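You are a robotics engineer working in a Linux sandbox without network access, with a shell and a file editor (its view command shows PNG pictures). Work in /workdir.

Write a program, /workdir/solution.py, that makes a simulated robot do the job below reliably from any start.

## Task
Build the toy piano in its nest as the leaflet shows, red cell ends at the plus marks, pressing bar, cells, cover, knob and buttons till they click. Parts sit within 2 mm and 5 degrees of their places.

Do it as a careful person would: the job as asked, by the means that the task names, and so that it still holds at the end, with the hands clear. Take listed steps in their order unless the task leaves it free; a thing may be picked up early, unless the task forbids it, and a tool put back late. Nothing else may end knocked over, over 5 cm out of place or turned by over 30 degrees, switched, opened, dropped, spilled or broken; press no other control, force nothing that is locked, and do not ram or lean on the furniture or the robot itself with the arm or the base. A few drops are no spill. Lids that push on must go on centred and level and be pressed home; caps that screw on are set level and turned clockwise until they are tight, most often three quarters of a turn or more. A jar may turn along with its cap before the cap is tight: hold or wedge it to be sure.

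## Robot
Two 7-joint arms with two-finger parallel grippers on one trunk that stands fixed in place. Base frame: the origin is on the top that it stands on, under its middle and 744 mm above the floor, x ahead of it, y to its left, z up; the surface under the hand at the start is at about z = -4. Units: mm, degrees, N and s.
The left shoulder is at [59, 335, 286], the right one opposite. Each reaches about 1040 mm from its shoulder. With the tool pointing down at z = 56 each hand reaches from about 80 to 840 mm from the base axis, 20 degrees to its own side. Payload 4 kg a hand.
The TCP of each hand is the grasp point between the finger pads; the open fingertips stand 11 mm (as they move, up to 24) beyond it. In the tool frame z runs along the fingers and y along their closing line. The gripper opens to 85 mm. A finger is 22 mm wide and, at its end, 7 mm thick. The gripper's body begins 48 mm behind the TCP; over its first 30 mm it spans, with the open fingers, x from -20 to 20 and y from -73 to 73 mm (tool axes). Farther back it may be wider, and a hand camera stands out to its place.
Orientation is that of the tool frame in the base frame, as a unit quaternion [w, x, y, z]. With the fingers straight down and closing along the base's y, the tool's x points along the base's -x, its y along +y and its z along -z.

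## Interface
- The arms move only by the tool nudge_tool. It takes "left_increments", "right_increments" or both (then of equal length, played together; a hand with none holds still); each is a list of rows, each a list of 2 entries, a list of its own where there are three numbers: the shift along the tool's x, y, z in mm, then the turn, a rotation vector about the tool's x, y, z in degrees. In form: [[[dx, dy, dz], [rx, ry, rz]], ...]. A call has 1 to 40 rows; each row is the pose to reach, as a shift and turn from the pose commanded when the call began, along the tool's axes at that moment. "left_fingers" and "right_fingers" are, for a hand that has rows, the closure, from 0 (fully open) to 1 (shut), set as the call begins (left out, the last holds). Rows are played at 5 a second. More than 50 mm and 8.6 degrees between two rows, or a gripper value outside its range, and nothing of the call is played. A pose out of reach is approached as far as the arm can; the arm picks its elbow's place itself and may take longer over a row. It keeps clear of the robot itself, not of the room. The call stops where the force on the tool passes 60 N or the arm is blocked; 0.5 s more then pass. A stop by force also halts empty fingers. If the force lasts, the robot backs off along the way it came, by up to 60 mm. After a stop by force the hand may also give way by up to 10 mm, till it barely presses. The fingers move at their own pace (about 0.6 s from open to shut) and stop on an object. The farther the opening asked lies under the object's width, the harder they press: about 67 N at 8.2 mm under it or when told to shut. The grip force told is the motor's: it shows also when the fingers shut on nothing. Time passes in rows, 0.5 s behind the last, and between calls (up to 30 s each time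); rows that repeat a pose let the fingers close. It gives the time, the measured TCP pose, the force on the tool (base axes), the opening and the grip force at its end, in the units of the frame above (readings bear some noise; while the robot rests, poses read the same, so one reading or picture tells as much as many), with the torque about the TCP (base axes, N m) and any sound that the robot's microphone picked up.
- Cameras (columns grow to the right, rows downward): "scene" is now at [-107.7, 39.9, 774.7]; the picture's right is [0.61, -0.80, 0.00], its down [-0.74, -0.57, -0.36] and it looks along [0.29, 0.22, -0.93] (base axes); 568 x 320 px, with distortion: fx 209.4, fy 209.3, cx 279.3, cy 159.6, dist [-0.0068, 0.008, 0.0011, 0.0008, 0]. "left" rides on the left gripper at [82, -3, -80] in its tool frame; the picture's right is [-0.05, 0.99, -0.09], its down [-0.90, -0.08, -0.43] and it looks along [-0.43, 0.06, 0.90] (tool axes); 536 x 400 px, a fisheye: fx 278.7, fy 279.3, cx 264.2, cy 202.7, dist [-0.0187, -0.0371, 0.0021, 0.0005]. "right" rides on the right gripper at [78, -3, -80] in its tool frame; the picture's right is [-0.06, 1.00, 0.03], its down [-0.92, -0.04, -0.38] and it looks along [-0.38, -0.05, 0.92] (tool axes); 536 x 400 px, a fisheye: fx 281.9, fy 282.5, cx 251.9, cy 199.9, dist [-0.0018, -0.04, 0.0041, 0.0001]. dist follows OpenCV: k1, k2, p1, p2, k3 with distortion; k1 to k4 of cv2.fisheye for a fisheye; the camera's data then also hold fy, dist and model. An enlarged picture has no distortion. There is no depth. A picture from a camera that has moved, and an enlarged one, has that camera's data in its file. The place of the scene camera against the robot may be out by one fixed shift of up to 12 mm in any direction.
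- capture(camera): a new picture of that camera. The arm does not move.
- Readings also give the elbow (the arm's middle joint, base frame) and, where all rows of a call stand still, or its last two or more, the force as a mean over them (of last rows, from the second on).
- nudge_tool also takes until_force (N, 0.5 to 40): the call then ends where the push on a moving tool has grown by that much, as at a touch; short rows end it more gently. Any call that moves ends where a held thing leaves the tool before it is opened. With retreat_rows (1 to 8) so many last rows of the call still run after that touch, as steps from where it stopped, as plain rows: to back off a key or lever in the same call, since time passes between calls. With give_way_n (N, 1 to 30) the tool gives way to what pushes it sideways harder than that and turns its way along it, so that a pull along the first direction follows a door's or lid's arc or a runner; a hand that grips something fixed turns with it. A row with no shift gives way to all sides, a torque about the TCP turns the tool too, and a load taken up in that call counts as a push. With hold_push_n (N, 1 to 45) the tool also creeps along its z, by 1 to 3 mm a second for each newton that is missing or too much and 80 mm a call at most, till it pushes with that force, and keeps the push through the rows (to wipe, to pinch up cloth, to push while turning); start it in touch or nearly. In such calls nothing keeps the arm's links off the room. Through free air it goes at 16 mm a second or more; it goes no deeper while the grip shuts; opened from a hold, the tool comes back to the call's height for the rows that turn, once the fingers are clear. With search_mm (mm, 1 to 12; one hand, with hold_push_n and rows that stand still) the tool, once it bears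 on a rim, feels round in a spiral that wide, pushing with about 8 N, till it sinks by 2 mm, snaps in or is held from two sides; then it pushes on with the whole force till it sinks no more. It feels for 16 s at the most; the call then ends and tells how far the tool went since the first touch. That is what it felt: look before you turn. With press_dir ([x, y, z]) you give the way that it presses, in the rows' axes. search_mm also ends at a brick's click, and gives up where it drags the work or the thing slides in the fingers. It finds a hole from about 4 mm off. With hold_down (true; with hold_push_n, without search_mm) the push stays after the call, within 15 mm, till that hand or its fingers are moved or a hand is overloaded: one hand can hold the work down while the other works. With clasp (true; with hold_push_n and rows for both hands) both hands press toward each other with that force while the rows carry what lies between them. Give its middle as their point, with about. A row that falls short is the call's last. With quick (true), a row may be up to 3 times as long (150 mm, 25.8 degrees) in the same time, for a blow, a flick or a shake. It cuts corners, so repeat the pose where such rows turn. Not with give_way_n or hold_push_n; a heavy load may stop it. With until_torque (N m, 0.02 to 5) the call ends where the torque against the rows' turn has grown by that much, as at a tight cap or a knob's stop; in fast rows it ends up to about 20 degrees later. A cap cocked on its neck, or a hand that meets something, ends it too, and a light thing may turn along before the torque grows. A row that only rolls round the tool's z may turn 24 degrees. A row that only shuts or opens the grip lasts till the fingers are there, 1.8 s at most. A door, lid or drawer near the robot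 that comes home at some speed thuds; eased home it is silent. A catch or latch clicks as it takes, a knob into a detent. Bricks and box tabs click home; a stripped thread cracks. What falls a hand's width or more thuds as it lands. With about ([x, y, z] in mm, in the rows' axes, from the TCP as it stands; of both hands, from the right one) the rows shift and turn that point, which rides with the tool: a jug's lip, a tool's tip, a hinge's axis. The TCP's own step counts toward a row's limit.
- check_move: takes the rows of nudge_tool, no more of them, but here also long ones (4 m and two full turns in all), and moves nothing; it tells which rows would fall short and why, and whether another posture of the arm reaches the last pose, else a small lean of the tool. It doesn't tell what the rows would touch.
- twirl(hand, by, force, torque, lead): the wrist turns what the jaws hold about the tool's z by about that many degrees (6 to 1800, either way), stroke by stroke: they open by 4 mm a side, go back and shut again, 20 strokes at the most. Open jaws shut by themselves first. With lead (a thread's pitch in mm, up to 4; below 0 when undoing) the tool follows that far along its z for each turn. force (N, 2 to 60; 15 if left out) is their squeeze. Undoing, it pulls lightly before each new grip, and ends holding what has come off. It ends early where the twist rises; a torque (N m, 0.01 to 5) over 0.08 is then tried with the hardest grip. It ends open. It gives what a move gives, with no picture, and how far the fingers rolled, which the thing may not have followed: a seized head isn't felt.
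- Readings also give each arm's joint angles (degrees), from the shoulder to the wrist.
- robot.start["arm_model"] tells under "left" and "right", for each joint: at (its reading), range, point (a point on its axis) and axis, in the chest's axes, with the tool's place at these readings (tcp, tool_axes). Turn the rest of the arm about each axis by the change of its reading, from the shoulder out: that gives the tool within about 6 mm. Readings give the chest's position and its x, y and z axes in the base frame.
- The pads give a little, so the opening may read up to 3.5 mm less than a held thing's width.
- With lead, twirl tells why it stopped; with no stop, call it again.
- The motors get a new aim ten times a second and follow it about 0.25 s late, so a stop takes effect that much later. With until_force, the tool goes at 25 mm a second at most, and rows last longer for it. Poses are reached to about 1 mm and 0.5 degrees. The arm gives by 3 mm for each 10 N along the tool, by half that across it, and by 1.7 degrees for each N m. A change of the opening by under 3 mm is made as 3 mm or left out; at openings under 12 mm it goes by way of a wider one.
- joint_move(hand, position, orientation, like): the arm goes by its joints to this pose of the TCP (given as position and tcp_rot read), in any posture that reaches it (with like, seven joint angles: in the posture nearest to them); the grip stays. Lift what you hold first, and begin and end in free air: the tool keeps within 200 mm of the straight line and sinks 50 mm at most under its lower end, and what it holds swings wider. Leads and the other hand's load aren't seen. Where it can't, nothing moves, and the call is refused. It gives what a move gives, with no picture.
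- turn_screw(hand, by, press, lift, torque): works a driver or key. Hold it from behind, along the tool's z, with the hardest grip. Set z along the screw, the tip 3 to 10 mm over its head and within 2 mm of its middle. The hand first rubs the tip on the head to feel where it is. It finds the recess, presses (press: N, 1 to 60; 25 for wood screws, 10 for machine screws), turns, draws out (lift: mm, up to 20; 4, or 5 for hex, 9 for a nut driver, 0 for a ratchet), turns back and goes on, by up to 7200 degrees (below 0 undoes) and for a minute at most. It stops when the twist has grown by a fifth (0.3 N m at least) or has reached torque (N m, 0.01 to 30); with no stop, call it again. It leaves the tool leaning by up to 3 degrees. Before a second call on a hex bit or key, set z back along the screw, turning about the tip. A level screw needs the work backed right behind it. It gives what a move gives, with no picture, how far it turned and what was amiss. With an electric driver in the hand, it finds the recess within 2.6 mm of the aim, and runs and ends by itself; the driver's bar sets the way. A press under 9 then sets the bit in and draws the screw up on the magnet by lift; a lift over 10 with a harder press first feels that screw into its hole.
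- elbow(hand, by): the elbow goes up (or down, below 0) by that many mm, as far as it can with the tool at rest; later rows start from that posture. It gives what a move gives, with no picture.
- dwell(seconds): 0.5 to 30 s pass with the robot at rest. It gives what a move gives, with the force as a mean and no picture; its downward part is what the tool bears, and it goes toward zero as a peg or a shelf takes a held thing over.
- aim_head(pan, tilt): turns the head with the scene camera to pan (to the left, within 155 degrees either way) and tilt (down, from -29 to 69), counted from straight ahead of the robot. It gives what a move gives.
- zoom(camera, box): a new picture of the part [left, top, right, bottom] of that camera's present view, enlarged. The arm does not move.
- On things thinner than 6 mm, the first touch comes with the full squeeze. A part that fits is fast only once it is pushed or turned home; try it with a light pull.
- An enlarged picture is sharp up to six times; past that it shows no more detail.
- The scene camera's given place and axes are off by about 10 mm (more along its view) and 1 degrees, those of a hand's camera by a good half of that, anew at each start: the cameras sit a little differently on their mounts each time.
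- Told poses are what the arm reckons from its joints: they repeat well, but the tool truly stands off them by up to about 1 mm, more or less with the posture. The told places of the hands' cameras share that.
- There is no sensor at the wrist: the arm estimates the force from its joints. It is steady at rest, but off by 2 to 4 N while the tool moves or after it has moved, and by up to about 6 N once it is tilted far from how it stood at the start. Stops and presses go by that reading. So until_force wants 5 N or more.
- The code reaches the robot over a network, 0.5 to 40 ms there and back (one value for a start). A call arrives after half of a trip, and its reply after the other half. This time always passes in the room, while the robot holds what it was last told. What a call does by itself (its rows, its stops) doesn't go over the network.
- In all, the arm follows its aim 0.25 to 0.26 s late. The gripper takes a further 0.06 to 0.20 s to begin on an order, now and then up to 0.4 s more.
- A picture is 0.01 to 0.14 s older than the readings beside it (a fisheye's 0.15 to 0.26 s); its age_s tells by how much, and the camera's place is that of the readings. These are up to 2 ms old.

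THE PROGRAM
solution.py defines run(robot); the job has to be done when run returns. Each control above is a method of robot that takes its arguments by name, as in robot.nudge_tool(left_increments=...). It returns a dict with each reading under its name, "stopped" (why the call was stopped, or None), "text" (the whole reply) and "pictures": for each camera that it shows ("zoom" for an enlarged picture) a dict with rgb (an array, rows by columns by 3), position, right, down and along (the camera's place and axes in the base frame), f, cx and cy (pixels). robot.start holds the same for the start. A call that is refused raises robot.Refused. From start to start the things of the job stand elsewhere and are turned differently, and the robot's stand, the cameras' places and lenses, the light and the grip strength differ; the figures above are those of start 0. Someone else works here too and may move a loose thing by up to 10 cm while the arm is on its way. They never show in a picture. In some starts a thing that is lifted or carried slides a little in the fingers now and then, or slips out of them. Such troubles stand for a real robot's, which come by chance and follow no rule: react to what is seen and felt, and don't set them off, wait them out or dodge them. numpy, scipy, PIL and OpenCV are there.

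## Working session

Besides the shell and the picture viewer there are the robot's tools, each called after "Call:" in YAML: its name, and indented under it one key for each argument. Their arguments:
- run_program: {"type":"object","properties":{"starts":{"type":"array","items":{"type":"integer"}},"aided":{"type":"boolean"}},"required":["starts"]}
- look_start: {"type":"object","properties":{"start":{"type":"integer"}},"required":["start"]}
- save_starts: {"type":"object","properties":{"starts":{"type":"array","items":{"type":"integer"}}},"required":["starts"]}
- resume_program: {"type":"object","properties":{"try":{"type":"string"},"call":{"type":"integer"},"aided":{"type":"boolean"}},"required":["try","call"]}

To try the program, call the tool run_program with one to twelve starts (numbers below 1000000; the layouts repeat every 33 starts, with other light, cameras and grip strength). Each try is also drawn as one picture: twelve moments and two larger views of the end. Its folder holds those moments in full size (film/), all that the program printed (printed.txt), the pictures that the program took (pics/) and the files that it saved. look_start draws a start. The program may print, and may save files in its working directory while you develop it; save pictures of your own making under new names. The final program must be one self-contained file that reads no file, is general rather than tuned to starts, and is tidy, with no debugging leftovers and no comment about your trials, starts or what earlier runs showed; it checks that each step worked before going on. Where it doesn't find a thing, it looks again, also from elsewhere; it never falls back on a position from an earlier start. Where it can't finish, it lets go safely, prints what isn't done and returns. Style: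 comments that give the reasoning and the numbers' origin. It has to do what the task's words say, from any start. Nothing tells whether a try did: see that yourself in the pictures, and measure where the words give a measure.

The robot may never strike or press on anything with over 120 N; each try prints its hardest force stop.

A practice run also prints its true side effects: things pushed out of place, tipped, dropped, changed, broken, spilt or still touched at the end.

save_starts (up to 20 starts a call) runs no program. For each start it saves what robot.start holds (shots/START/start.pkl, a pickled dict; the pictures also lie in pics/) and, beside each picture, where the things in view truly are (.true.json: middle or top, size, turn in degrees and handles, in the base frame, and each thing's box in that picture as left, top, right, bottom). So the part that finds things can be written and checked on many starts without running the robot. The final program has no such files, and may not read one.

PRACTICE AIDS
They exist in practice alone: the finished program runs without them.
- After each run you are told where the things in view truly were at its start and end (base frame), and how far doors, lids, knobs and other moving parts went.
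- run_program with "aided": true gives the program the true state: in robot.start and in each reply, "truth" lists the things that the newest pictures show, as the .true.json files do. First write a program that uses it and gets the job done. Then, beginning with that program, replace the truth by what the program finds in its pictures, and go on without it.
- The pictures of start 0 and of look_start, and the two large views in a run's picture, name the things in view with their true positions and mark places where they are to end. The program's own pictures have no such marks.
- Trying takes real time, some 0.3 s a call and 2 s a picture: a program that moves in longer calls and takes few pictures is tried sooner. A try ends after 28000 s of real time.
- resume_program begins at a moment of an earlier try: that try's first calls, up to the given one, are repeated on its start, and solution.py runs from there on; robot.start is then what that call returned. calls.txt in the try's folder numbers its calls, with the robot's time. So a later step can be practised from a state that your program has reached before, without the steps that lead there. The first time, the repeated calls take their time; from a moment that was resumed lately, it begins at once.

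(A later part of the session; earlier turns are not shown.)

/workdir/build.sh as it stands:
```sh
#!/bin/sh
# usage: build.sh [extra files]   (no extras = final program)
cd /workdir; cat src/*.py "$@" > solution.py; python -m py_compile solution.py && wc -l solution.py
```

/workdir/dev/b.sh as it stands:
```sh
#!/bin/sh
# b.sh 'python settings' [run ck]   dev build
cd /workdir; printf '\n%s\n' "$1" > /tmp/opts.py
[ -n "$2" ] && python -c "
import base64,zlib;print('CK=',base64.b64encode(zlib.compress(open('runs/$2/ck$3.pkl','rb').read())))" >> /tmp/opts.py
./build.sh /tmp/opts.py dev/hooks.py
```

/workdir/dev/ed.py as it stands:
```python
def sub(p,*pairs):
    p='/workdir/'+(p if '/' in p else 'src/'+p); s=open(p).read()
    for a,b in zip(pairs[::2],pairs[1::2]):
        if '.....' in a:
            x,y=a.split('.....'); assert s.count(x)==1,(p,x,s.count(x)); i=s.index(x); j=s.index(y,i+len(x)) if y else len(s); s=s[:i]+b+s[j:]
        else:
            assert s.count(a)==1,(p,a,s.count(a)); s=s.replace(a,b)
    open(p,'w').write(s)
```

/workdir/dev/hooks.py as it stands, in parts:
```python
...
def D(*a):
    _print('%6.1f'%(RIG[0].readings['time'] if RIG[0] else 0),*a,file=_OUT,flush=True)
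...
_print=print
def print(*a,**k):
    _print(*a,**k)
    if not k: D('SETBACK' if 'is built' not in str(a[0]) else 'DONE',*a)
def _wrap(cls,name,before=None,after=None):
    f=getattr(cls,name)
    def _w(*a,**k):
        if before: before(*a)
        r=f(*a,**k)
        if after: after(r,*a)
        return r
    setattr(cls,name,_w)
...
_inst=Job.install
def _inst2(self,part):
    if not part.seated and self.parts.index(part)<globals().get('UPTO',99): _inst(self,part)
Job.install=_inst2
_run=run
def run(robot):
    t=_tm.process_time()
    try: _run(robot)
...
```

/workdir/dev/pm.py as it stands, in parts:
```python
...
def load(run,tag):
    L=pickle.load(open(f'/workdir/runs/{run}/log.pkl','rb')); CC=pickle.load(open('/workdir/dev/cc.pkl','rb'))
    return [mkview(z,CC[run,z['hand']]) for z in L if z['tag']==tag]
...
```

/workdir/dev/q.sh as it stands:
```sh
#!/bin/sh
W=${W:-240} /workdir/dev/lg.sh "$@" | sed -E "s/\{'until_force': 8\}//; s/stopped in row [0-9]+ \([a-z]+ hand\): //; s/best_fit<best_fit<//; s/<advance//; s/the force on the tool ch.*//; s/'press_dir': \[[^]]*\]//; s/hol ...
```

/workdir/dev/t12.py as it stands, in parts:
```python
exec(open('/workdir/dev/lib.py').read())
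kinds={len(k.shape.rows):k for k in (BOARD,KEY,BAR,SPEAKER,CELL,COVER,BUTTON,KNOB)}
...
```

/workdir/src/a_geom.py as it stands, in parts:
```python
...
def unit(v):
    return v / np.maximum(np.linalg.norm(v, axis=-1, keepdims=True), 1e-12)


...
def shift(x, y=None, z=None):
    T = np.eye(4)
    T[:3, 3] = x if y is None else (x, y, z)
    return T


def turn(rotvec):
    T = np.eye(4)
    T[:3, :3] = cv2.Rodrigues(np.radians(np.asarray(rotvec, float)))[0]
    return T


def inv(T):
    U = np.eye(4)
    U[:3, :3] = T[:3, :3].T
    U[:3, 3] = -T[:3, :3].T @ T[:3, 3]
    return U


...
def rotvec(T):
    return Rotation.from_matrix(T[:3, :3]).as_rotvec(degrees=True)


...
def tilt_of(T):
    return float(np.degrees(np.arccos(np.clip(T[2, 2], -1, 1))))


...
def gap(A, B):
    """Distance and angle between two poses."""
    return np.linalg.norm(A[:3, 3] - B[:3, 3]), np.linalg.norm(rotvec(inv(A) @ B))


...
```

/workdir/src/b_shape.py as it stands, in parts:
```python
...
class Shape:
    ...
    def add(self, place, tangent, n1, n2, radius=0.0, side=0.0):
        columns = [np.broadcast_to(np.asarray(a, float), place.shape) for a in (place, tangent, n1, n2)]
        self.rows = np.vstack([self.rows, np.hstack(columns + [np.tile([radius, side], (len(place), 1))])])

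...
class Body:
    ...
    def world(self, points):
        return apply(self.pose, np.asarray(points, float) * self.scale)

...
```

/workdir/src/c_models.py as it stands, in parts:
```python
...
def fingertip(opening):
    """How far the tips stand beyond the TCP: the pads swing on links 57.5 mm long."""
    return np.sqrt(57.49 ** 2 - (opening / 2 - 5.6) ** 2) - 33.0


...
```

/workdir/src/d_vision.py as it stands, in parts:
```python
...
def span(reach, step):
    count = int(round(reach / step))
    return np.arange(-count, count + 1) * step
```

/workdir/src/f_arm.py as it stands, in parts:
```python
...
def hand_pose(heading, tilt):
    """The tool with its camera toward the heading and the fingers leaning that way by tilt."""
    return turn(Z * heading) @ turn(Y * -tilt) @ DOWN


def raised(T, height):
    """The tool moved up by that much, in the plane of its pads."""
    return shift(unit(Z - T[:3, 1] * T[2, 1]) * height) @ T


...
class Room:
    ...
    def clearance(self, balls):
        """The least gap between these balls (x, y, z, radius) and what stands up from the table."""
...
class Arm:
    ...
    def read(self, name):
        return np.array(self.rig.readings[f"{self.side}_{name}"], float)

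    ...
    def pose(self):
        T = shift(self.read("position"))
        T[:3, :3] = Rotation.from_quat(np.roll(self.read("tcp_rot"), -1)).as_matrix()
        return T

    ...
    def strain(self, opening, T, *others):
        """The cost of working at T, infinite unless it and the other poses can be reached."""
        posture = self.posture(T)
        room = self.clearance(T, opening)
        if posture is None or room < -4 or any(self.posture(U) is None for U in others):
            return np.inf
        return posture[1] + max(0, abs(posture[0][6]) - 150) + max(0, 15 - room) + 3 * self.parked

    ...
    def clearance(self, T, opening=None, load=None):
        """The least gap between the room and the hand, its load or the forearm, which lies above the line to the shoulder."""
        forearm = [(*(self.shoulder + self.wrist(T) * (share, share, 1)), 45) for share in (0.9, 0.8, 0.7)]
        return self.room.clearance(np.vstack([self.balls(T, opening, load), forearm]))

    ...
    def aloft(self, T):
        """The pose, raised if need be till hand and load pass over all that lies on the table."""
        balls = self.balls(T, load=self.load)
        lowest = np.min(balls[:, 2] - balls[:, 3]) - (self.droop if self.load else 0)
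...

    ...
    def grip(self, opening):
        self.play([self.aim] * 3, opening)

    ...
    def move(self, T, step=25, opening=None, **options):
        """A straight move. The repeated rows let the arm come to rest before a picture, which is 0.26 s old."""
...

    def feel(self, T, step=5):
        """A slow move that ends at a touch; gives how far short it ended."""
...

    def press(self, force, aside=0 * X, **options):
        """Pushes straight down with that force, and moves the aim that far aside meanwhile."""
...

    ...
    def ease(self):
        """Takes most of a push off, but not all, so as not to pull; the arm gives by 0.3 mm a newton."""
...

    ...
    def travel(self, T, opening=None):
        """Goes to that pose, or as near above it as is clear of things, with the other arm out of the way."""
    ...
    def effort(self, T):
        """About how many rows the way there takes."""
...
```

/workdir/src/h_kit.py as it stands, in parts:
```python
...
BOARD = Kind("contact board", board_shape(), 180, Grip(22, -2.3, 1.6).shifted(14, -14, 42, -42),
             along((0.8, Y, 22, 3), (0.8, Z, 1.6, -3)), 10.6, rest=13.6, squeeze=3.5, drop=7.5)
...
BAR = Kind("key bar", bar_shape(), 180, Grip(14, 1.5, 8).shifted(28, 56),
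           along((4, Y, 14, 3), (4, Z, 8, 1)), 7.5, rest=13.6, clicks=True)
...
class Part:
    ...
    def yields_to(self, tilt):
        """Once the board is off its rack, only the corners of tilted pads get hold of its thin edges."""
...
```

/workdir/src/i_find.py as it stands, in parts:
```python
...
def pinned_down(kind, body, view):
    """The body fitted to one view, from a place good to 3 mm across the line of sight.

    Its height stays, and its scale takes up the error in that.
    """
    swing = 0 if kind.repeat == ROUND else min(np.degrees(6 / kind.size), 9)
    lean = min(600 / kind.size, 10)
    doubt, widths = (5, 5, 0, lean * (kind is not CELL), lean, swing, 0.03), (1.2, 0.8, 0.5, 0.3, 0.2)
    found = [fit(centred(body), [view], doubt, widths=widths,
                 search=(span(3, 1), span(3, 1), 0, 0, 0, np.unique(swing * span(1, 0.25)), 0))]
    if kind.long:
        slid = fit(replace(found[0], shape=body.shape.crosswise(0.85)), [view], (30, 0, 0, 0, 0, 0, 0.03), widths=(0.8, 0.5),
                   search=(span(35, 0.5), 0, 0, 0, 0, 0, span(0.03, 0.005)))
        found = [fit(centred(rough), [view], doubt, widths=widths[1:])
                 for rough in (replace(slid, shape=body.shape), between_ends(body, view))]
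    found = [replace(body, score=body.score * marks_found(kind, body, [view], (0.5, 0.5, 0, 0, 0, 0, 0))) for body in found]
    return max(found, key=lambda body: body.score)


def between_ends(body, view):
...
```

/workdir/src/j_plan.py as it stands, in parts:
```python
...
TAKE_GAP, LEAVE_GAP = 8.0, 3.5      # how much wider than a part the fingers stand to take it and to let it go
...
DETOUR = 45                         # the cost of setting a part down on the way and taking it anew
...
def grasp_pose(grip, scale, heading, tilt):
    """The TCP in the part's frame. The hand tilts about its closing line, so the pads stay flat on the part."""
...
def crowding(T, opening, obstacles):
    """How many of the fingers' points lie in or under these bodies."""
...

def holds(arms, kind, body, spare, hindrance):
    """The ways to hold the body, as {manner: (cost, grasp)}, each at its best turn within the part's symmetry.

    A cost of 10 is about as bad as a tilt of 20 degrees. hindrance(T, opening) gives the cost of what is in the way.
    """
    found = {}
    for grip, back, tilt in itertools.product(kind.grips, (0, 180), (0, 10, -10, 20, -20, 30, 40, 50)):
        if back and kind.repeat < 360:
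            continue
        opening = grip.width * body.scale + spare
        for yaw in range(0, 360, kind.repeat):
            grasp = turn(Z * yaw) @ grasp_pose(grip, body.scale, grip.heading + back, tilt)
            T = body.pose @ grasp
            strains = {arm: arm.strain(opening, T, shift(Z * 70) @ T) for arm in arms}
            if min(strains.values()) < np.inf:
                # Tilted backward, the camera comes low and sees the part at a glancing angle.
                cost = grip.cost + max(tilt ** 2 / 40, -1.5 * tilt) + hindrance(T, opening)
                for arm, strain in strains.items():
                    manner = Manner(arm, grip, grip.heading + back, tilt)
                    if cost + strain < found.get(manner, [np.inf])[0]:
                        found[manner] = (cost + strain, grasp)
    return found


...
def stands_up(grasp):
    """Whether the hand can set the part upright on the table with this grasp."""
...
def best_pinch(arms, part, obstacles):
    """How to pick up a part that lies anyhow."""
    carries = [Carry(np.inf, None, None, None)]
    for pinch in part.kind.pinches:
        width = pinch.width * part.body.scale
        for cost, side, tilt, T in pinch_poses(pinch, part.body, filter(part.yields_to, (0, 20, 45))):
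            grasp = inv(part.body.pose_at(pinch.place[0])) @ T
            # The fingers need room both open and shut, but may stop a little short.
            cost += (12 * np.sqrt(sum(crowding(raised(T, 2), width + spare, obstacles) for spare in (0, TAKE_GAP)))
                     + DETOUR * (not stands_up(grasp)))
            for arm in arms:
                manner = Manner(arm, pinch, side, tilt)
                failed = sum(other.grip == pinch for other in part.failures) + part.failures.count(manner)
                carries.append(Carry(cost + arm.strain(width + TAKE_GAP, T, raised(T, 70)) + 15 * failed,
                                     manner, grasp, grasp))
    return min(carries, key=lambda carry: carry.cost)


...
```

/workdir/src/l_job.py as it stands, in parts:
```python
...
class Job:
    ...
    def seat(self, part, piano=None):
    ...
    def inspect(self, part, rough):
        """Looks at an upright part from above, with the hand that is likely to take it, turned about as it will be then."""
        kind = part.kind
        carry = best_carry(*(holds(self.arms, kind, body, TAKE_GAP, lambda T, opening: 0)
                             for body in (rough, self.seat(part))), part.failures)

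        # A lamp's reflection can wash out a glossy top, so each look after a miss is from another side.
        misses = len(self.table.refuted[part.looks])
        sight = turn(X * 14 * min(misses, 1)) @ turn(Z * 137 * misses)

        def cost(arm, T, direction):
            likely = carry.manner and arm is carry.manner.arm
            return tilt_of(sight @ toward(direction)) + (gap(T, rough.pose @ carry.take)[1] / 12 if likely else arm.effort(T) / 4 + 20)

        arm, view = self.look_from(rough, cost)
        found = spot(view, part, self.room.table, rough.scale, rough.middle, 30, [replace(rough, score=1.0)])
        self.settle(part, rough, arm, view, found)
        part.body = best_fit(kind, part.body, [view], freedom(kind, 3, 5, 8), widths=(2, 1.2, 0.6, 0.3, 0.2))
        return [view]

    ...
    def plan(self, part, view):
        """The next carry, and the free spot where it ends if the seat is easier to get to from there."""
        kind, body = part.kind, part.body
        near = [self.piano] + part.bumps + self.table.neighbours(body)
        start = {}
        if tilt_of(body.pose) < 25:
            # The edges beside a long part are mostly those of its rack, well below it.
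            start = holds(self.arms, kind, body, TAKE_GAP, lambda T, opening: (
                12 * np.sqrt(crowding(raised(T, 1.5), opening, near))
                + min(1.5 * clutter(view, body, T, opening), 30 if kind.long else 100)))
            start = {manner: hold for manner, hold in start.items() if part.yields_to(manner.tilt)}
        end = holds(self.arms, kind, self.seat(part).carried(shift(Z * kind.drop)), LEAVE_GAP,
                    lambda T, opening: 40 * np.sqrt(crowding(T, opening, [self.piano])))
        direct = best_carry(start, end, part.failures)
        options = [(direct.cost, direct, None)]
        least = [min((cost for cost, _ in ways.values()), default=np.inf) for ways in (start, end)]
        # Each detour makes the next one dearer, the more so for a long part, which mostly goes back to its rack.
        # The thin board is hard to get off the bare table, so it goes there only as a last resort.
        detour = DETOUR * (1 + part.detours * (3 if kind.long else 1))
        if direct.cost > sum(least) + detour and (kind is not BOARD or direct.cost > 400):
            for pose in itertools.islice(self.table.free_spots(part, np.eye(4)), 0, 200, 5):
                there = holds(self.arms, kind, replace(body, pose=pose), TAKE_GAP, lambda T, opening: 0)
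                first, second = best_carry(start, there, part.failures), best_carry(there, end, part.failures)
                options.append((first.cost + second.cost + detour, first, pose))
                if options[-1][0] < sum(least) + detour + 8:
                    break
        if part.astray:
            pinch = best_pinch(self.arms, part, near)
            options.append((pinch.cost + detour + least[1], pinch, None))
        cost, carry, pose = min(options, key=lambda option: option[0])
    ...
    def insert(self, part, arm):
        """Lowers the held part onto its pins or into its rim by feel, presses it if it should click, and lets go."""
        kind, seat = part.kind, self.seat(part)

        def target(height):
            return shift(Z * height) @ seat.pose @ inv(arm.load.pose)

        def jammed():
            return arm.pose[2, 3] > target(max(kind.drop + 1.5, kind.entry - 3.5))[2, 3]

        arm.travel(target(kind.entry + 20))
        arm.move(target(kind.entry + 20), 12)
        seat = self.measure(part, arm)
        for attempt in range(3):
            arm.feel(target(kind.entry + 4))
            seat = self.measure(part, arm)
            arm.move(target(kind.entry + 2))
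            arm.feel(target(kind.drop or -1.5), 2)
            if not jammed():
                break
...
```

```bash
cd /workdir && cat > /tmp/e.py <<'E'
import sys; sys.path.insert(0,'/workdir/dev')
from ed import sub
sub('h_kit.py','''    def yields_to(self, tilt):.....

def parts_list''','''    def slip_cost(self, tilt):
        """Off a flat surface, only the corners of tilted pads get hold of the board's thin edges."""
        racked = not self.astray or self.home is not None and gap(self.body.pose, self.home)[0] < 8
        return 0 if self.kind is not BOARD or racked or tilt or tilt_of(self.body.pose) > 10 else 60
''')
sub('j_plan.py','''filter(part.yields_to, (0, 20, 45))''','(0, 20, 45)',
'''                     + DETOUR * (not stands_up(grasp)))''','''                     + DETOUR * (not stands_up(grasp)) + part.slip_cost(tilt))''',
'''def holds(arms, kind, body, spare, hindrance):''','''def roomy_grips(grip, body, obstacles):
    """The grip moved along the body to where the fingers have most room: between two fins, they have 1 mm to spare."""
    grips = [replace(grip, place=(grip.place[0] + x, 0), cost=abs(x) / 3) for x in span(14, 1)]
    found = []
    for tilt, yaw in itertools.product((0, 13), (0, 180)):
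        crowds = [crowding(raised(body.pose @ turn(Z * yaw) @ grasp_pose(other, body.scale, 0, tilt), 3),
                           grip.width * body.scale + TAKE_GAP, obstacles) + other.cost for other in grips]
        found.append(grips[2 + np.argmin(np.convolve(crowds, (1, 2, 3, 2, 1), "valid"))])
    return found


def holds(arms, kind, grips, body, spare, hindrance):''','''itertools.product(kind.grips, (0, 180), (0, 10, -10, 20''','''itertools.product(dict.fromkeys(grips), (0, 180), (0, 13, -13, 20''')
sub('l_job.py','''holds(self.arms, kind, body, TAKE_GAP, lambda T, opening: 0)''','''holds(self.arms, kind, kind.grips, body, TAKE_GAP, lambda T, opening: 0)''',
'''        start = {}
''','''        grips = kind.grips + (roomy_grips(kind.grips[0], body, near) if part.astray and kind in (BOARD, BAR) else [])
        start = {}
''','''start = holds(self.arms, kind, body''','''start = holds(self.arms, kind, grips, body''',
'''{manner: hold for manner, hold in start.items() if part.yields_to(manner.tilt)}''','''{manner: (cost + part.slip_cost(manner.tilt), grasp) for manner, (cost, grasp) in start.items()}''',
'''end = holds(self.arms, kind, self''','''end = holds(self.arms, kind, grips, self''',
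'''there = holds(self.arms, kind, replace''','''there = holds(self.arms, kind, kind.grips, replace''',
'''        arm.travel(target(kind.entry + 20))
''','''        if kind.long:
            # Should it fall on the way, then askew it stays on top of the base's rail and fins, not between them.
            above = arm.aloft(target(kind.entry + 20))
            ways = [above @ arm.load.pose @ turn(Z * yaw) @ inv(arm.load.pose) for yaw in (30, -30)]
            ways = [T for T in ways if arm.strain(arm.opening, T) < 30 and arm.clearance(T, load=arm.load) > 10]
            if ways:
                arm.travel(min(ways, key=arm.effort))
        arm.travel(target(kind.entry + 20))
''')
E
python /tmp/e.py; grep -n "there = holds" -B3 -A6 src/l_job.py; cat src/k_search.py | head -127
```

```text
105-        detour = DETOUR * (1 + part.detours * (3 if kind.long else 1))
106-        if direct.cost > sum(least) + detour and (kind is not BOARD or direct.cost > 400):
107-            for pose in itertools.islice(self.table.free_spots(part, np.eye(4)), 0, 200, 5):
108:                there = holds(self.arms, kind, kind.grips, replace(body, pose=pose), TAKE_GAP, lambda T, opening: 0)
109-                first, second = best_carry(start, there, part.failures), best_carry(there, end, part.failures)
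110-                options.append((first.cost + second.cost + detour, first, pose))
111-                if options[-1][0] < sum(least) + detour + 8:
112-                    break
113-        if part.astray:
114-            pinch = best_pinch(self.arms, part, near)
# ---------------------------------------------------------------------------
# Keeping track of what lies where on the table.
# ---------------------------------------------------------------------------
class Table:
    def __init__(self, arms, base, parts):
        self.arms, self.room, self.base, self.parts = arms, arms[0].room, base, parts
        # The bench ends about 620 mm to the left of the base and 370 before it; the wall is 420 behind it.
        grid = np.array(list(itertools.product(span(600, 40), span(360, 40) + 30, [-FLOOR_HEIGHT])))
        points = apply(base.pose, grid)
        self.points = points[[self.room.clearance(np.append(p, 0)[None]) > -20 for p in points]]
        self.unseen = np.ones(len(self.points))
        self.sightings = {part.looks: [] for part in parts}     # the best first
        self.refuted = {part.looks: [] for part in parts}       # those that a closer look did not bear out
        self.key_hues = []
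        # Where both arms reach, from x = 0 to 800 and y = -550 to 550 in cells of 2 mm: whether it looked bare.
        self.bare = np.zeros((400, 550), bool)

    @cached_property
    def lookouts(self):
        """Poses high above the table, each with the points that its camera sees steeply, past the fingers."""
        found = []
        for arm, bearing, radius, spin, tilt in itertools.product(
                self.arms, range(-90, 91, 18), (260, 380, 500, 620), (0, 80, -80, 155, -155), (0, 20)):
            T = arm.charted([bearing, radius, self.room.table + 270, 0, 0, spin]) @ turn(Y * tilt)
            if arm.posture(T) and arm.clearance(T, WIDE) > 30:
                camera = T @ arm.mount
                q = apply(inv(camera), self.points)
                ray = unit(self.points - camera[:3, 3])
                found.append((arm, T, (np.abs(q[:, :2]).max(1) < 0.68 * q[:, 2]) & (ray[:, 2] < -0.75)
                              & (ray @ T[:3, 0] > -0.6 * ray @ T[:3, 2])))
        return found

    def survey(self, weights):
        """Takes the picture that shows most of the weighted, unseen points for the least travel, if there is one."""
        wanted = weights * self.unseen
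        arm, T, seen = max(self.lookouts, key=lambda c: c[2] @ wanted / (c[0].effort(c[1]) + 30 + 15 * c[0].parked))
        if seen @ wanted < 0.5:
            return False
        self.lookouts = [c for c in self.lookouts if c[1] is not T]
        with suppress(Setback):
            arm.travel(T, WIDE)
            view = arm.look(apply(arm.pose @ arm.mount, around(Z, 0.78)))
            self.unseen[seen] = 0
            self.note(view, view.on_level(view.centre - (0, 60), self.room.table), 300)
        return True

    def note(self, view, middle, reach):
        """Looks in the view for bare table, and for the parts that have not yet been seen clearly."""
        x, y = np.indices(self.bare.shape)
        uv = view.project(np.dstack([2 * x, 2 * y - 550, 0 * x + self.room.table]))[0]
        shown = view.shows(uv) & (sample(cv2.erode(np.uint8(view.open), np.ones((15, 15))), uv) > 0)
        self.bare[shown] = sample(cv2.dilate(np.uint8(view.steps | (view.chroma() > 0.5)), np.ones((5, 5))), uv)[shown] == 0
        waiting = [part for part in self.parts if not part.seated]
        for looks, part in {part.looks: part for part in waiting[::-1]}.items():
            known = self.sightings[looks]
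            if sum(body.score > 0.7 and self.could_be(part, body) for body in known) < sum(other.looks == looks for other in waiting):
                found = spot(view, part, self.room.table, self.base.scale, middle, reach)
                found = [body for body in found if self.loose(part, body)]
                self.key_hues += [body.hue for body in found if part.kind is KEY and body.score > 0.6]
                known += found
                known.sort(key=lambda body: -body.score)
                known[:] = [body for i, body in enumerate(known) if all(apart(body, other) > 11 for other in known[:i])]
        for part in waiting:
            self.tune(part)

    @property
    def hue_shift(self):
        """The hues of all keys are shifted alike, by up to half of the step from red to orange."""
        shifts = span(15, 1)
        misses = np.abs(wrap(np.subtract.outer(np.subtract.outer(self.key_hues, shifts), list(HUES.values())))).min(2)
        return shifts[np.argmin(np.sum(np.minimum(misses, 12) ** 2, axis=0) + shifts ** 2 / 4)]

    def tune(self, part):
        """Sets the hues in which a key is sought; for one that may have fallen on the base, short of the base's."""
        if part.kind is KEY:
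            part.hue = HUES[part.colour] + self.hue_shift
            step = wrap(self.base.hue - part.hue)
            if part.astray and 8 < abs(step) < 34:
                part.hue += step / 2 - np.copysign(17, step)

    def could_be(self, part, body):
        """Whether a key's hue is nearer to that part's than to any other key's."""
        return body.hue is None or part.colour == min(HUES, key=lambda name: abs(wrap(body.hue - self.hue_shift - HUES[name])))

    def look_about(self, arm, body):
        """A thing that was moved lies within 100 mm; all else may have changed as well."""
        self.unseen[:] = 1
        self.note(arm.look(around(body.middle, 110 + body.size / 2)), body.middle, 130)

    def loose(self, part, body):
        """Whether it is neither printed on a leaflet nor built in; the ends of two cells in line look like one more."""
        seated = [Body(part.kind.shape, shift(self.base.world(other.seat[:3, 3])) @ turn(rotvec(self.base.pose)))
                  for other in self.parts if other.seated and other.looks == part.looks]
        return (self.room.clearance(np.append(body.middle, 0)[None]) > -12
                and not any(covers(other, body, 8) and abs(other.pose[:3, 0] @ body.pose[:3, 0]) > 0.97 for other in seated))

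    def forget(self, body):
        """Drops the sightings of anything at the body's place: look-alikes go with the thing itself."""
        for known in self.sightings.values():
            known[:] = [other for other in known if not covers(body, other)]

    def credit(self, part, body):
        """A sighting's score; less where a closer look found nothing, where another part fits better, or far from a fall."""
        rivals = [other for looks, known in self.sightings.items() for other in known
                  if looks[0] != part.kind.name and other.score > body.score]
        doubts = (sum(covers(other, body) for other in rivals) + 2 * (not self.could_be(part, body))
                  + sum(covers(other, body, 14) for other in self.refuted[part.looks]))
        return body.score * 0.6 ** doubts / (1 + part.astray * apart(body, part.body or self.base) / 400)

    def next_sighting(self, part):
        """The likeliest place of the part. If none is known, looks around its last place first, then everywhere."""
        known, credit = self.sightings[part.looks], partial(self.credit, part)
        for _ in range(3):
            for reach in (130, 300, np.inf):
                near = np.linalg.norm(self.points - (part.body or self.base).middle, axis=1) < reach
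                while max(map(credit, known), default=0) < 0.33 and self.survey(near):
                    pass
            if known:
                return known.pop(int(np.argmax([credit(body) for body in known])))
            self.unseen[:] = 1
            part.astray = True
        raise Lost(f"the {part.name} is nowhere to be seen")

    def neighbours(self, body):
        return [other for known in self.sightings.values() for other in known
                if other.score > 0.6 and 14 < apart(body, other) < 160]
```

```bash
cd /workdir && cat > /tmp/e.py <<'E'
import sys; sys.path.insert(0,'/workdir/dev')
from ed import sub
sub('l_job.py','there = holds(self.arms, kind, kind.grips,','there = holds(self.arms, kind, grips,')
sub('dev/hooks.py','''    def _play2(self,poses,opening=None,**o):.....if 'CK' in''','''    _left=[None]; _done=set()
    def _route(r,self,*a):
        p=_cur[0]
        if self.load and _left[0] is None and p.name not in _done and any(n in p.name for n in DROPS):
            _done.add(p.name); rng=np.random.default_rng(int(abs(self.pose[0,3])*10)); _left[0]=int((len(r)+5)*rng.uniform(*globals().get('SHARE',(0.3,0.97))))
    _wrap(Arm,'route',None,_route)
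    def _play2(self,poses,opening=None,**o):
        if _left[0] is not None and self.load:
            k=max(_left[0],1)
            if k<len(poses):
                _left[0]=None; _play(self,poses[:k]); D('DROPPED',_cur[0].name); return _play(self,poses[k:k+5]+[poses[k:k+5][-1]],max(self.opening+8,12.5))
            _left[0]-=len(poses)
        return _play(self,poses,opening,**o)
    Arm.play=_play2
''','''    if not part.seated and self.parts.index(part)<globals().get('UPTO',99): _inst(self,part)''','''    if not part.seated and self.parts.index(part)<globals().get('UPTO',99):
        try: _inst(self,part)
        except Lost as e:
            if 'DROPS' not in globals(): raise
            D('LOST',e)''','''    _print(*a,**k)
    if not k''','''    if 'DROPS' not in globals(): _print(*a,**k)
    if not k''')
E
python /tmp/e.py; dev/b.sh '' 024_start49 702
```

```text
2666 solution.py
```

Call:
resume_program:
  try: "024_start49"
  call: 702

```text
start 49: the program ran to its end; ended at 1693 s after 202 calls; force stops 0; side effects: none; picture: runs/028_start49/film.png
truly, at the start (base frame, mm): contact board middle [336.0, 426.0, 9.0], turned -85.0 degrees; dome strip middle [381.0, 431.0, 10.0], turned -79.0 degrees; red piano key middle [124.0, 644.0, 5.0], turned -62.0 degrees; orange piano key middle [191.0, 797.0, 5.0], turned 56.0 degrees; yellow piano key middle [427.0, 805.0, 1.0], turned 6.0 degrees; green piano key middle [237.0, 715.0, 5.0], turned 122.0 degrees; teal piano key middle [55.0, 808.0, 5.0], turned -89.0 degrees; blue piano key middle [175.0, 905.0, 5.0], turned -55.0 degrees; purple piano key middle [115.0, 693.0, 5.0], turned -71.0 degrees; pink piano key middle [66.0, 733.0, 5.0], turned 119.0 degrees; large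 speaker middle [445.0, 10.0, 5.0], turned 54.0 degrees; key bar middle [426.0, 440.0, 12.0], turned -79.0 degrees; dry cell middle [252.0, 228.0, 2.0], turned 82.0 degrees; dry cell middle [274.0, 110.0, 2.0], turned -73.0 degrees; dry cell middle [395.0, 48.0, 11.0], turned -73.0 degrees; piano cover middle [139.0, 81.0, 17.0], turned -74.0 degrees
truly, at the end (base frame, mm): contact board middle [154.0, 383.0, 8.0], turned -77.0 degrees; dome strip middle [153.0, 383.0, 13.0], turned -77.0 degrees; red piano key middle [159.0, 480.0, 24.0], turned -77.0 degrees; orange piano key middle [164.0, 454.0, 24.0], turned -77.0 degrees; yellow piano key middle [170.0, 428.0, 24.0], turned -77.0 degrees; green piano key middle [176.0, 402.0, 24.0], turned -77.0 degrees; teal piano key middle [182.0, 376.0, 24.0], turned -77.0 degrees; blue piano key middle [188.0, 350.0, 24.0], turned -77.0 degrees; purple piano key middle [194.0, 324.0, 24.0], turned -77.0 degrees; pink piano key middle [200.0, 298.0, 24.0], turned -77.0 degrees; large speaker middle [236.0, 495.0, 11.0], turned -171.0 degrees; key bar middle [220.0, 398.0, 34.0], turned -77.0 degrees; dry cell middle [262.0, 390.0, 16.0], turned -77.0 degrees; dry cell middle [273.0, 340.0, 16.0], turned -77.0 degrees; dry cell middle [251.0, 440.0, 16.0], turned -77.0 degrees; piano cover middle [239.0, 402.0, 42.0], turned -77.0 degrees
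red button: it does not click
yellow button: the fingers closed to 6.8 mm with 0 N on a part 17.0 mm wide
green button: it does not click
The piano is built.
```

```bash
cd /workdir && grep -E "press|SETBACK|PLAN|feel<insert" runs/028_start49/dev.txt | sed -E "s/ +/ /g; s/'press_dir': \[[^]]*\]//; s/\{'hold_push_n': ([0-9.]+), \}/\1/; s/press<press_till_click<//; s/nudge //; s/\{'until_force': 8\}//; s/, /,/g; s/right hand out of reach.*can//" | cut -c1-170 | head -70
```

```text
1314.7 PLAN red button [405.62 222.19 8.05] tilt 3 right Grip [0 0] 17.9 0 13 14 
1335.0 c716 r move<feel<insert 6  p [198.3,429.7,83.7] F [2.0,3.9,1.9] o 17.2 51.0 q [78,70,-8,30,8,68,5] 
1338.4 c720 r move<feel<insert 7  p [199.0,429.4,75.1] F [0.7,0.7,5.2] o 17.2 51.6 q [78,70,-8,31,8,67,5] 
1340.1 c721 r insert 6 15 p [199.0,429.7,74.9] F [0.3,-3.8,14.9] o 17.2 52.2 q [78,69,-8,32,9,66,5] 
1341.8 c722 r insert 6 25 p [199.1,430.3,73.3] F [-0.6,-4.3,24.3] o 17.2 51.8 q [77,69,-8,34,9,64,5] 
1343.5 c723 r insert 6 35 p [199.1,430.0,73.1] F [-0.6,-4.0,34.5] o 17.2 52.0 q [77,68,-8,36,9,62,5] 
1345.8 c724 r insert 6 45 p [198.9,429.0,73.7] F [0.4,1.1,3.5] o 17.2 52.0 q [77,67,-8,38,9,60,5] STOP stopped in row 6 (right hand): the arm was blocked (hand on somethi
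1354.0 c730 r fly<travel<press_home 7 p [199.1,433.8,94.4] F [0.2,1.5,0.3] o 0.0 47.4 q [74,63,-11,45,8,53,9] 
1355.1 c731 r move<feel<press_home 3  p [200.2,433.4,92.0] F [0.1,2.2,0.3] o 0.0 47.5 q [74,63,-11,45,8,52,9] 
1357.2 c732 r move<feel<press_home 8  p [199.9,434.1,84.0] F [0.6,-0.1,4.8] o 0.0 50.4 q [74,64,-11,46,8,51,9] 
1358.9 c733 r press_home 6 15 p [200.1,435.2,83.6] F [0.0,-3.3,14.5] o 0.0 49.4 q [74,64,-11,46,8,50,9] 
1360.6 c734 r press_home 6 25 p [200.3,436.7,82.8] F [-0.6,-3.0,25.2] o 0.0 50.2 q [74,63,-11,47,8,49,9] 
1362.8 c735 r press_home 6 35 p [200.2,435.5,84.3] F [0.7,0.8,1.7] o 0.0 50.2 q [74,62,-11,50,8,46,8] STOP stopped in row 6 (right hand): the arm was blocked; the command
1364.5 c736 r press_home 6 45 p [199.4,445.1,67.7] F [2.7,17.3,15.4] o 0.0 50.2 q [74,63,-11,52,8,40,8] 
1366.2 c737 r press_home 6 8 p [200.0,446.4,67.4] F [0.0,-0.1,10.1] o 0.0 49.2 q [74,65,-12,48,8,46,9] 
1368.0 c738 r move<press_home<advance 6 p [201.9,444.3,84.7] F [1.0,1.7,0.2] o 0.0 47.6 q [74,64,-12,47,8,48,9] 
1368.0 SETBACK red button: it does not click
1393.0 PLAN red button [199.35 431.24 50.99] tilt 0 right Grip [0 0] 17.9 0 20 61 
1432.5 c763 r move<feel<insert 6  p [201.1,427.1,83.4] F [0.4,3.4,-0.2] o 16.8 50.5 q [73,62,-10,48,4,50,10] 
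1436.0 c767 r move<feel<insert 7  p [200.8,427.7,75.9] F [0.7,3.0,3.3] o 16.8 50.2 q [73,63,-10,50,4,48,10] 
1437.7 c768 r insert 6 15 p [201.0,428.7,75.3] F [-0.9,-3.0,15.7] o 16.8 50.3 q [73,63,-11,50,4,48,10] 
1439.4 c769 r insert 6 25 p [200.9,428.5,75.0] F [-0.2,-2.4,23.8] o 16.8 50.1 q [73,62,-11,52,4,45,10] 
1441.1 c770 r insert 6 35 p [201.2,428.0,73.6] F [-0.1,-4.1,34.4] o 16.8 49.7 q [73,62,-11,53,4,43,10] {'heard': 'snap'}
1442.8 c771 r insert 6 8 p [201.1,428.8,73.8] F [-0.7,-1.7,9.2] o 16.8 50.0 q [73,63,-10,50,4,47,10] 
1451.0 PLAN yellow button [399.86 257.05 9.44] tilt 0 right Grip [0 0] 17.9 0 13 28 
1464.5 SETBACK yellow button: the fingers closed to 6.8 mm with 0 N on a part 17.0 mm wide
1473.3 PLAN yellow button [400.03 261.75 9.14] tilt 1 right Grip [0 0] 17.9 0 20 28 
1493.1 c798 r move<feel<insert 6  p [208.4,391.2,84.4] F [0.9,3.6,1.4] o 17.2 47.7 q [71,58,-14,59,12,45,4] 
1496.5 c802 r move<feel<insert 7  p [208.6,391.9,76.3] F [1.0,1.6,5.7] o 17.2 48.3 q [71,59,-14,59,12,45,4] 
1498.2 c803 r insert 6 15 p [208.7,392.0,76.1] F [0.6,-2.7,14.8] o 17.2 48.1 q [71,58,-14,60,12,44,4] 
1499.9 c804 r insert 6 25 p [208.8,392.8,73.9] F [0.1,-3.3,23.9] o 16.8 48.2 q [71,58,-14,60,12,42,4] 
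1501.6 c805 r insert 6 35 p [208.9,392.8,73.4] F [-0.2,-6.1,35.4] o 16.8 48.7 q [71,58,-14,61,12,41,4] 
1503.8 c806 r insert 6 45 p [208.5,391.8,73.8] F [1.0,1.7,3.3] o 16.8 48.1 q [70,58,-14,63,12,39,4] STOP stopped in row 6 (right hand): the arm was blocked; the commanded
1512.1 c812 r fly<travel<press_home 8 p [209.1,400.1,94.8] F [0.7,2.6,0.5] o 0.0 48.1 q [75,66,-10,35,8,69,10] 
1513.2 c813 r move<feel<press_home 3  p [209.1,400.0,91.6] F [0.2,1.4,1.4] o 0.0 48.5 q [75,66,-10,35,8,69,10] 
1515.5 c814 r move<feel<press_home 9  p [209.2,401.1,83.3] F [-0.5,1.1,6.0] o 0.0 49.5 q [75,67,-10,36,8,68,10] 
1517.2 c815 r press_home 6 15 p [209.4,401.5,83.0] F [-1.9,-2.6,15.0] o 0.0 49.4 q [75,67,-10,36,8,67,10] 
1518.9 c816 r press_home 6 25 p [209.2,402.6,82.3] F [-1.5,-2.0,23.4] o 0.0 50.1 q [75,66,-10,37,8,66,9] 
1520.7 c817 r press_home 6 35 p [209.3,402.8,82.1] F [-1.4,-2.7,34.8] o 0.0 49.6 q [75,66,-10,39,8,65,9] 
1522.8 c818 r press_home 6 45 p [208.8,401.2,82.2] F [-1.0,1.6,1.7] o 0.0 48.3 q [74,65,-10,42,8,62,9] STOP stopped in row 6 (right hand): the arm was blocked; the comman
1524.6 c819 r move<press_home<advance 6 p [209.0,401.3,106.3] F [-0.5,3.0,0.1] o 0.0 48.4 q [74,63,-10,40,8,65,9] 
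1529.6 PLAN green button [422.34 142.04 8.27] tilt 3 right Grip [0 0] 17.9 0 0 8 
1550.3 c833 r move<feel<insert 6  p [216.5,357.6,84.3] F [-0.2,2.3,-0.5] o 16.8 48.3 q [78,69,4,29,-3,82,-48] 
1553.7 c837 r move<feel<insert 7  p [217.0,357.7,74.3] F [-0.6,2.1,3.4] o 16.8 48.7 q [78,69,4,30,-3,80,-48] 
1555.4 c838 r insert 6 15 p [217.0,358.2,74.1] F [-2.3,-2.7,14.9] o 16.8 48.5 q [78,69,4,30,-3,80,-48] 
1557.1 c839 r insert 6 25 p [216.9,358.2,73.6] F [-2.7,-3.9,24.7] o 16.8 48.6 q [78,68,4,32,-3,79,-48] 
1558.8 c840 r insert 6 35 p [217.1,358.2,71.4] F [-2.6,-3.9,33.3] o 16.8 48.8 q [78,68,4,34,-3,77,-48] 
1561.0 c841 r insert 6 45 p [217.0,357.4,71.9] F [-0.5,0.7,3.3] o 16.8 48.5 q [78,67,4,36,-3,75,-48] STOP stopped in row 6 (right hand): the arm was blocked (hand on some
1569.2 c847 r fly<travel<press_home 7 p [220.4,360.1,94.3] F [-1.2,1.3,-1.1] o 0.0 48.0 q [79,67,4,32,-2,79,-47] 
1570.5 c848 r move<feel<press_home 4  p [220.2,360.6,89.4] F [-0.8,1.3,-0.1] o 0.0 48.0 q [79,67,4,32,-2,79,-47] 
1572.7 c849 r move<feel<press_home 8  p [219.9,361.2,82.1] F [-0.2,1.0,6.8] o 0.0 50.0 q [79,67,4,33,-2,78,-47] 
1574.3 c850 r press_home 6 15 p [220.0,362.0,81.9] F [-1.4,-1.1,15.0] o 0.0 50.1 q [79,67,4,33,-2,77,-47] 
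1576.1 c851 r press_home 6 25 p [219.9,362.5,81.5] F [-1.8,-2.5,24.8] o 0.0 50.1 q [79,67,4,34,-2,76,-47] 
1577.8 c852 r press_home 6 35 p [219.4,362.1,80.9] F [-1.9,-0.9,33.9] o 0.0 50.1 q [79,66,4,36,-2,74,-47] 
1580.0 c853 r press_home 6 45 p [219.9,361.5,82.5] F [-0.2,1.2,3.8] o 0.0 48.4 q [79,65,4,38,-2,73,-47] STOP stopped in row 6 (right hand): the arm was blocked; the comma
1581.7 c854 r move<press_home<advance 6 p [219.5,362.1,105.8] F [-1.1,0.2,0.6] o 0.0 48.3 q [79,64,4,36,-2,76,-47] 
1581.7 SETBACK green button: it does not click
1606.6 PLAN green button [216.45 358.61 50.97] tilt 1 right Grip [0 0] 17.9 0 13 24 
1647.2 c879 r move<feel<insert 5  p [216.4,355.5,85.0] F [-0.6,2.8,2.5] o 16.8 51.2 q [70,58,-17,58,19,54,-15] 
1650.6 c883 r move<feel<insert 7  p [216.9,355.9,76.9] F [-0.7,0.4,6.7] o 16.8 50.4 q [70,58,-17,58,19,53,-16] 
1652.3 c884 r insert 6 15 p [217.0,356.2,76.7] F [-1.6,-3.9,14.7] o 16.8 52.7 q [70,58,-17,59,19,52,-16] 
1654.0 c885 r insert 6 25 p [217.1,356.1,76.5] F [-2.2,-6.2,25.0] o 16.8 52.6 q [70,58,-17,60,19,52,-16] 
1655.7 c886 r insert 6 35 p [217.2,356.5,75.6] F [-1.5,-6.3,33.7] o 16.8 53.1 q [70,58,-17,60,19,50,-16] 
1657.4 c887 r insert 6 45 p [217.0,356.4,72.9] F [-0.7,-4.3,44.7] o 16.8 52.3 q [70,57,-16,62,20,49,-16] 
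1659.1 c888 r insert 6 8 p [217.1,357.4,73.1] F [-1.5,-0.9,9.0] o 16.8 52.9 q [70,59,-17,58,19,53,-15] 
1668.2 c894 r fly<travel<press_home 8 p [218.0,362.7,94.7] F [-0.3,2.8,-0.7] o 0.0 45.5 q [73,68,-18,32,17,79,-8] 
1669.3 c895 r move<feel<press_home 3  p [218.2,362.6,90.3] F [0.1,3.1,-0.2] o 0.0 45.3 q [73,68,-18,33,17,78,-8] 
1671.4 c896 r move<feel<press_home 8  p [218.2,363.1,82.2] F [0.2,3.4,4.0] o 0.0 49.7 q [72,68,-18,34,17,76,-8] 
1673.1 c897 r press_home 6 15 p [218.4,363.6,81.9] F [-1.1,-0.7,15.3] o 0.0 50.2 q [72,68,-18,34,17,76,-8] 
1674.8 c898 r press_home 6 25 p [218.3,363.4,81.4] F [-0.9,-2.9,25.4] o 0.0 49.7 q [73,68,-18,35,17,76,-8] 
```

```bash
cd /workdir && grep -h "c724 " runs/028_start49/dev.txt | cut -c190-420; cat > /tmp/x.py <<'E'
def resumed(job):
    part=[p for p in job.parts if not p.seated][0]; arm=job.arms[1]
    top=job.seat(part).world((20,0,0))
    for tilt in (0,20):
      ways=[]
      for heading in range(0,360,15):
            T = shift(top) @ hand_pose(heading, tilt) @ shift(min(2 * tilt, 10), 0, -fingertip(0))
            if tilt==0: T=shift(-45*Y)@T
            ways.append((arm.strain(0, T, shift(Z * 70) @ T) + arm.effort(T)/10, heading, T))
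      _,_,T=min(ways)
      arm.travel(T,0)
      for mode in ("still","moving","back"):
        arm.move(shift(Z*25)@T); arm.feel(shift(Z*-6)@T,3); S=arm.pose
        for f in (15,25,35,45):
            out=unit((S[:3,3]-arm.shoulder)*(1,1,0))
            r=arm.press(f,{"still":0,"moving":0.3,"back":-2}[mode]*out); E=arm.pose@inv(S)
            D("X",tilt,mode,f,(arm.pose-S)[:3,3],rotvec(E),arm.read("ft_force"),arm.read("torque"),bool(r["stopped"]))
            if r["stopped"]: break
        arm.ease()
      arm.move(shift(Z*40)@T)
E
dev/b.sh "$(cat /tmp/x.py)" 024_start49 702
```

```text
5] STOP stopped in row 6 (right hand): the arm was blocked (hand on something outside); the commanded pose is now the measured one {'stopped in row 6 (right hand)': 'the arm was blocked (hand on something outside); the commanded po
2685 solution.py
```

Call:
resume_program:
  try: "024_start49"
  call: 702

```text
start 49: the program ran to its end; ended at 1397 s after 52 calls; force stops 0; side effects: none; picture: runs/029_start49/film.png
truly, at the start (base frame, mm): contact board middle [336.0, 426.0, 9.0], turned -85.0 degrees; dome strip middle [381.0, 431.0, 10.0], turned -79.0 degrees; red piano key middle [124.0, 644.0, 5.0], turned -62.0 degrees; orange piano key middle [191.0, 797.0, 5.0], turned 56.0 degrees; yellow piano key middle [427.0, 805.0, 1.0], turned 6.0 degrees; green piano key middle [237.0, 715.0, 5.0], turned 122.0 degrees; teal piano key middle [55.0, 808.0, 5.0], turned -89.0 degrees; blue piano key middle [175.0, 905.0, 5.0], turned -55.0 degrees; purple piano key middle [115.0, 693.0, 5.0], turned -71.0 degrees; pink piano key middle [66.0, 733.0, 5.0], turned 119.0 degrees; large speaker middle [445.0, 10.0, 5.0], turned 54.0 degrees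; key bar middle [426.0, 440.0, 12.0], turned -79.0 degrees; dry cell middle [252.0, 228.0, 2.0], turned 82.0 degrees; dry cell middle [274.0, 110.0, 2.0], turned -73.0 degrees; dry cell middle [395.0, 48.0, 11.0], turned -73.0 degrees; piano cover middle [139.0, 81.0, 17.0], turned -74.0 degrees
truly, at the end (base frame, mm): contact board middle [153.0, 382.0, 8.0], turned -77.0 degrees; dome strip middle [153.0, 382.0, 13.0], turned -77.0 degrees; red piano key middle [158.0, 479.0, 24.0], turned -77.0 degrees; orange piano key middle [164.0, 453.0, 24.0], turned -77.0 degrees; yellow piano key middle [170.0, 427.0, 24.0], turned -77.0 degrees; green piano key middle [176.0, 401.0, 24.0], turned -77.0 degrees; teal piano key middle [182.0, 375.0, 24.0], turned -77.0 degrees; blue piano key middle [188.0, 349.0, 24.0], turned -77.0 degrees; purple piano key middle [194.0, 323.0, 24.0], turned -77.0 degrees; pink piano key middle [199.0, 297.0, 24.0], turned -77.0 degrees; piano cover middle [239.0, 402.0, 42.0], turned -77.0 degrees; volume knob middle [266.0, 317.0, 49.0], turned -55.0 degrees; red tune button middle [406.0, 221.0, 8.0], turned 87.0 degrees; yellow tune button middle [400.0, 256.0, 8.0], turned 73.0 degrees; green tune button middle [422.0, 141.0, 8.0], turned 176.0 degrees; piano case middle [209.0, 395.0, 20.0], turned -77.0 degrees
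```

```bash
cd /workdir && grep -h " X " runs/029_start49/dev.txt | sed -E 's/ +/ /g'
```

```text
1319.9 X 0 still 15 [ 0.2 1.1 -0.3] [ 0.46 -0.23 -0.11] [ 0.3 -1.6 15. ] [-0.28 -0.05 -0.12] False
1321.6 X 0 still 25 [ 0.5 2.1 -0.6] [ 0.8 -0.46 -0.11] [-0.8 -4.5 25. ] [-0.35 -0.22 -0.18] False
1323.3 X 0 still 35 [-0.7 5.8 -5.9] [ 1.26 -0.57 0. ] [-0.6 -0.9 30.7] [-0.41 0.03 -0.16] False
1325.0 X 0 still 45 [-0.7 6. -6. ] [ 1.38 -0.68 0. ] [-1.3 -6.3 45.4] [-0.66 -0.04 -0.12] False
1333.3 X 0 moving 15 [ 0.1 0.6 -2.5] [ 0.34 -0.23 -0. ] [-1.5 -0.7 15.4] [-0.21 -0.08 -0.09] False
1335.0 X 0 moving 25 [ 0.2 1.8 -2.5] [ 0.46 -0.34 -0.12] [-1.8 -3.5 25.4] [-0.47 -0.17 -0.18] False
1336.8 X 0 moving 35 [ 1. 3.7 -2.5] [ 1.03 -0.46 -0.12] [-2.8 -7.9 34.7] [-0.37 -0.03 -0.24] False
1338.5 X 0 moving 45 [ 1. 3.7 -2.5] [ 1.15 -0.46 -0.12] [ -4.2 -15.1 45.2] [-0.43 -0.05 -0.24] False
1346.9 X 0 back 15 [ 0. -0.1 -0.3] [ 0.57 -0.23 -0. ] [-5.3 12.7 14.7] [ 0.01 0.17 -0.06] False
1348.6 X 0 back 25 [ 0. -0.2 -0.6] [ 0.92 -0.57 -0. ] [-5.1 11.9 23.7] [-0.08 0.05 -0.08] False
1350.3 X 0 back 35 [ 0. 0.7 -2. ] [ 1.26 -0.68 -0.01] [-4.9 13.5 32.4] [-0.26 0.07 -0.04] False
1352.5 X 0 back 45 [-1.1 0.7 -2. ] [ 1.61 -0.8 0.11] [-0.3 2.9 0.9] [-0.02 0.21 -0.06] True
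1363.6 X 20 still 15 [ 0. 0.1 -0.3] [ 0.49 -0.02 0.08] [-0.4 -6.7 15.4] [-0.39 0.3 0.1 ] False
1365.3 X 20 still 25 [ 0. 0.1 -0.5] [ 0.65 -0.02 0.08] [ -1.3 -12.5 25. ] [-0.44 0.32 0.12] False
1367.0 X 20 still 35 [-0.1 0.2 -0.7] [ 0.83 -0.03 0.16] [ -2.5 -18.9 34.4] [-0.47 0.35 0.13] False
1368.7 X 20 still 45 [ 0. 0.1 -0.8] [ 1.16 -0.04 0.24] [ -3.6 -26.8 45.3] [-0.58 0.42 0.16] False
1376.9 X 20 moving 15 [ 0. 0. -0.4] [ 0.33 -0.01 0.08] [-0.4 -6.5 15.5] [-0.4 0.28 -0.02] False
1378.6 X 20 moving 25 [ 0. 0.1 -0.5] [ 0.49 -0.01 0.08] [ -2. -13.9 24.5] [-0.5 0.32 0. ] False
1380.3 X 20 moving 35 [ 0.2 0.1 -0.7] [ 0.68 -0.01 0.08] [ -3.2 -21.6 35.2] [-0.57 0.36 0.02] False
1382.0 X 20 moving 45 [ 0.3 0. -0.9] [ 1. -0.04 0.24] [ -4.1 -27.8 44.9] [-0.65 0.4 0.03] False
1390.2 X 20 back 15 [ 0. 0.1 -0.3] [ 0.75 -0.08 -0.01] [ 1.7 -2.3 14.5] [-0.34 0.41 0. ] False
1391.9 X 20 back 25 [ 0. 0. -0.5] [ 1.14 -0.16 -0.03] [ 0.7 -8.1 25.3] [-0.4 0.47 0.08] False
1393.6 X 20 back 35 [ 0.1 -0.1 -0.7] [ 1.81 -0.32 -0.06] [ 0.4 -10.4 35. ] [-0.37 0.46 0.04] False
1395.8 X 20 back 45 [ 0.1 -0.2 -0.1] [ 2.56 -0.24 -0.04] [2.8 1.5 4. ] [-0.36 0.41 0.16] True
```

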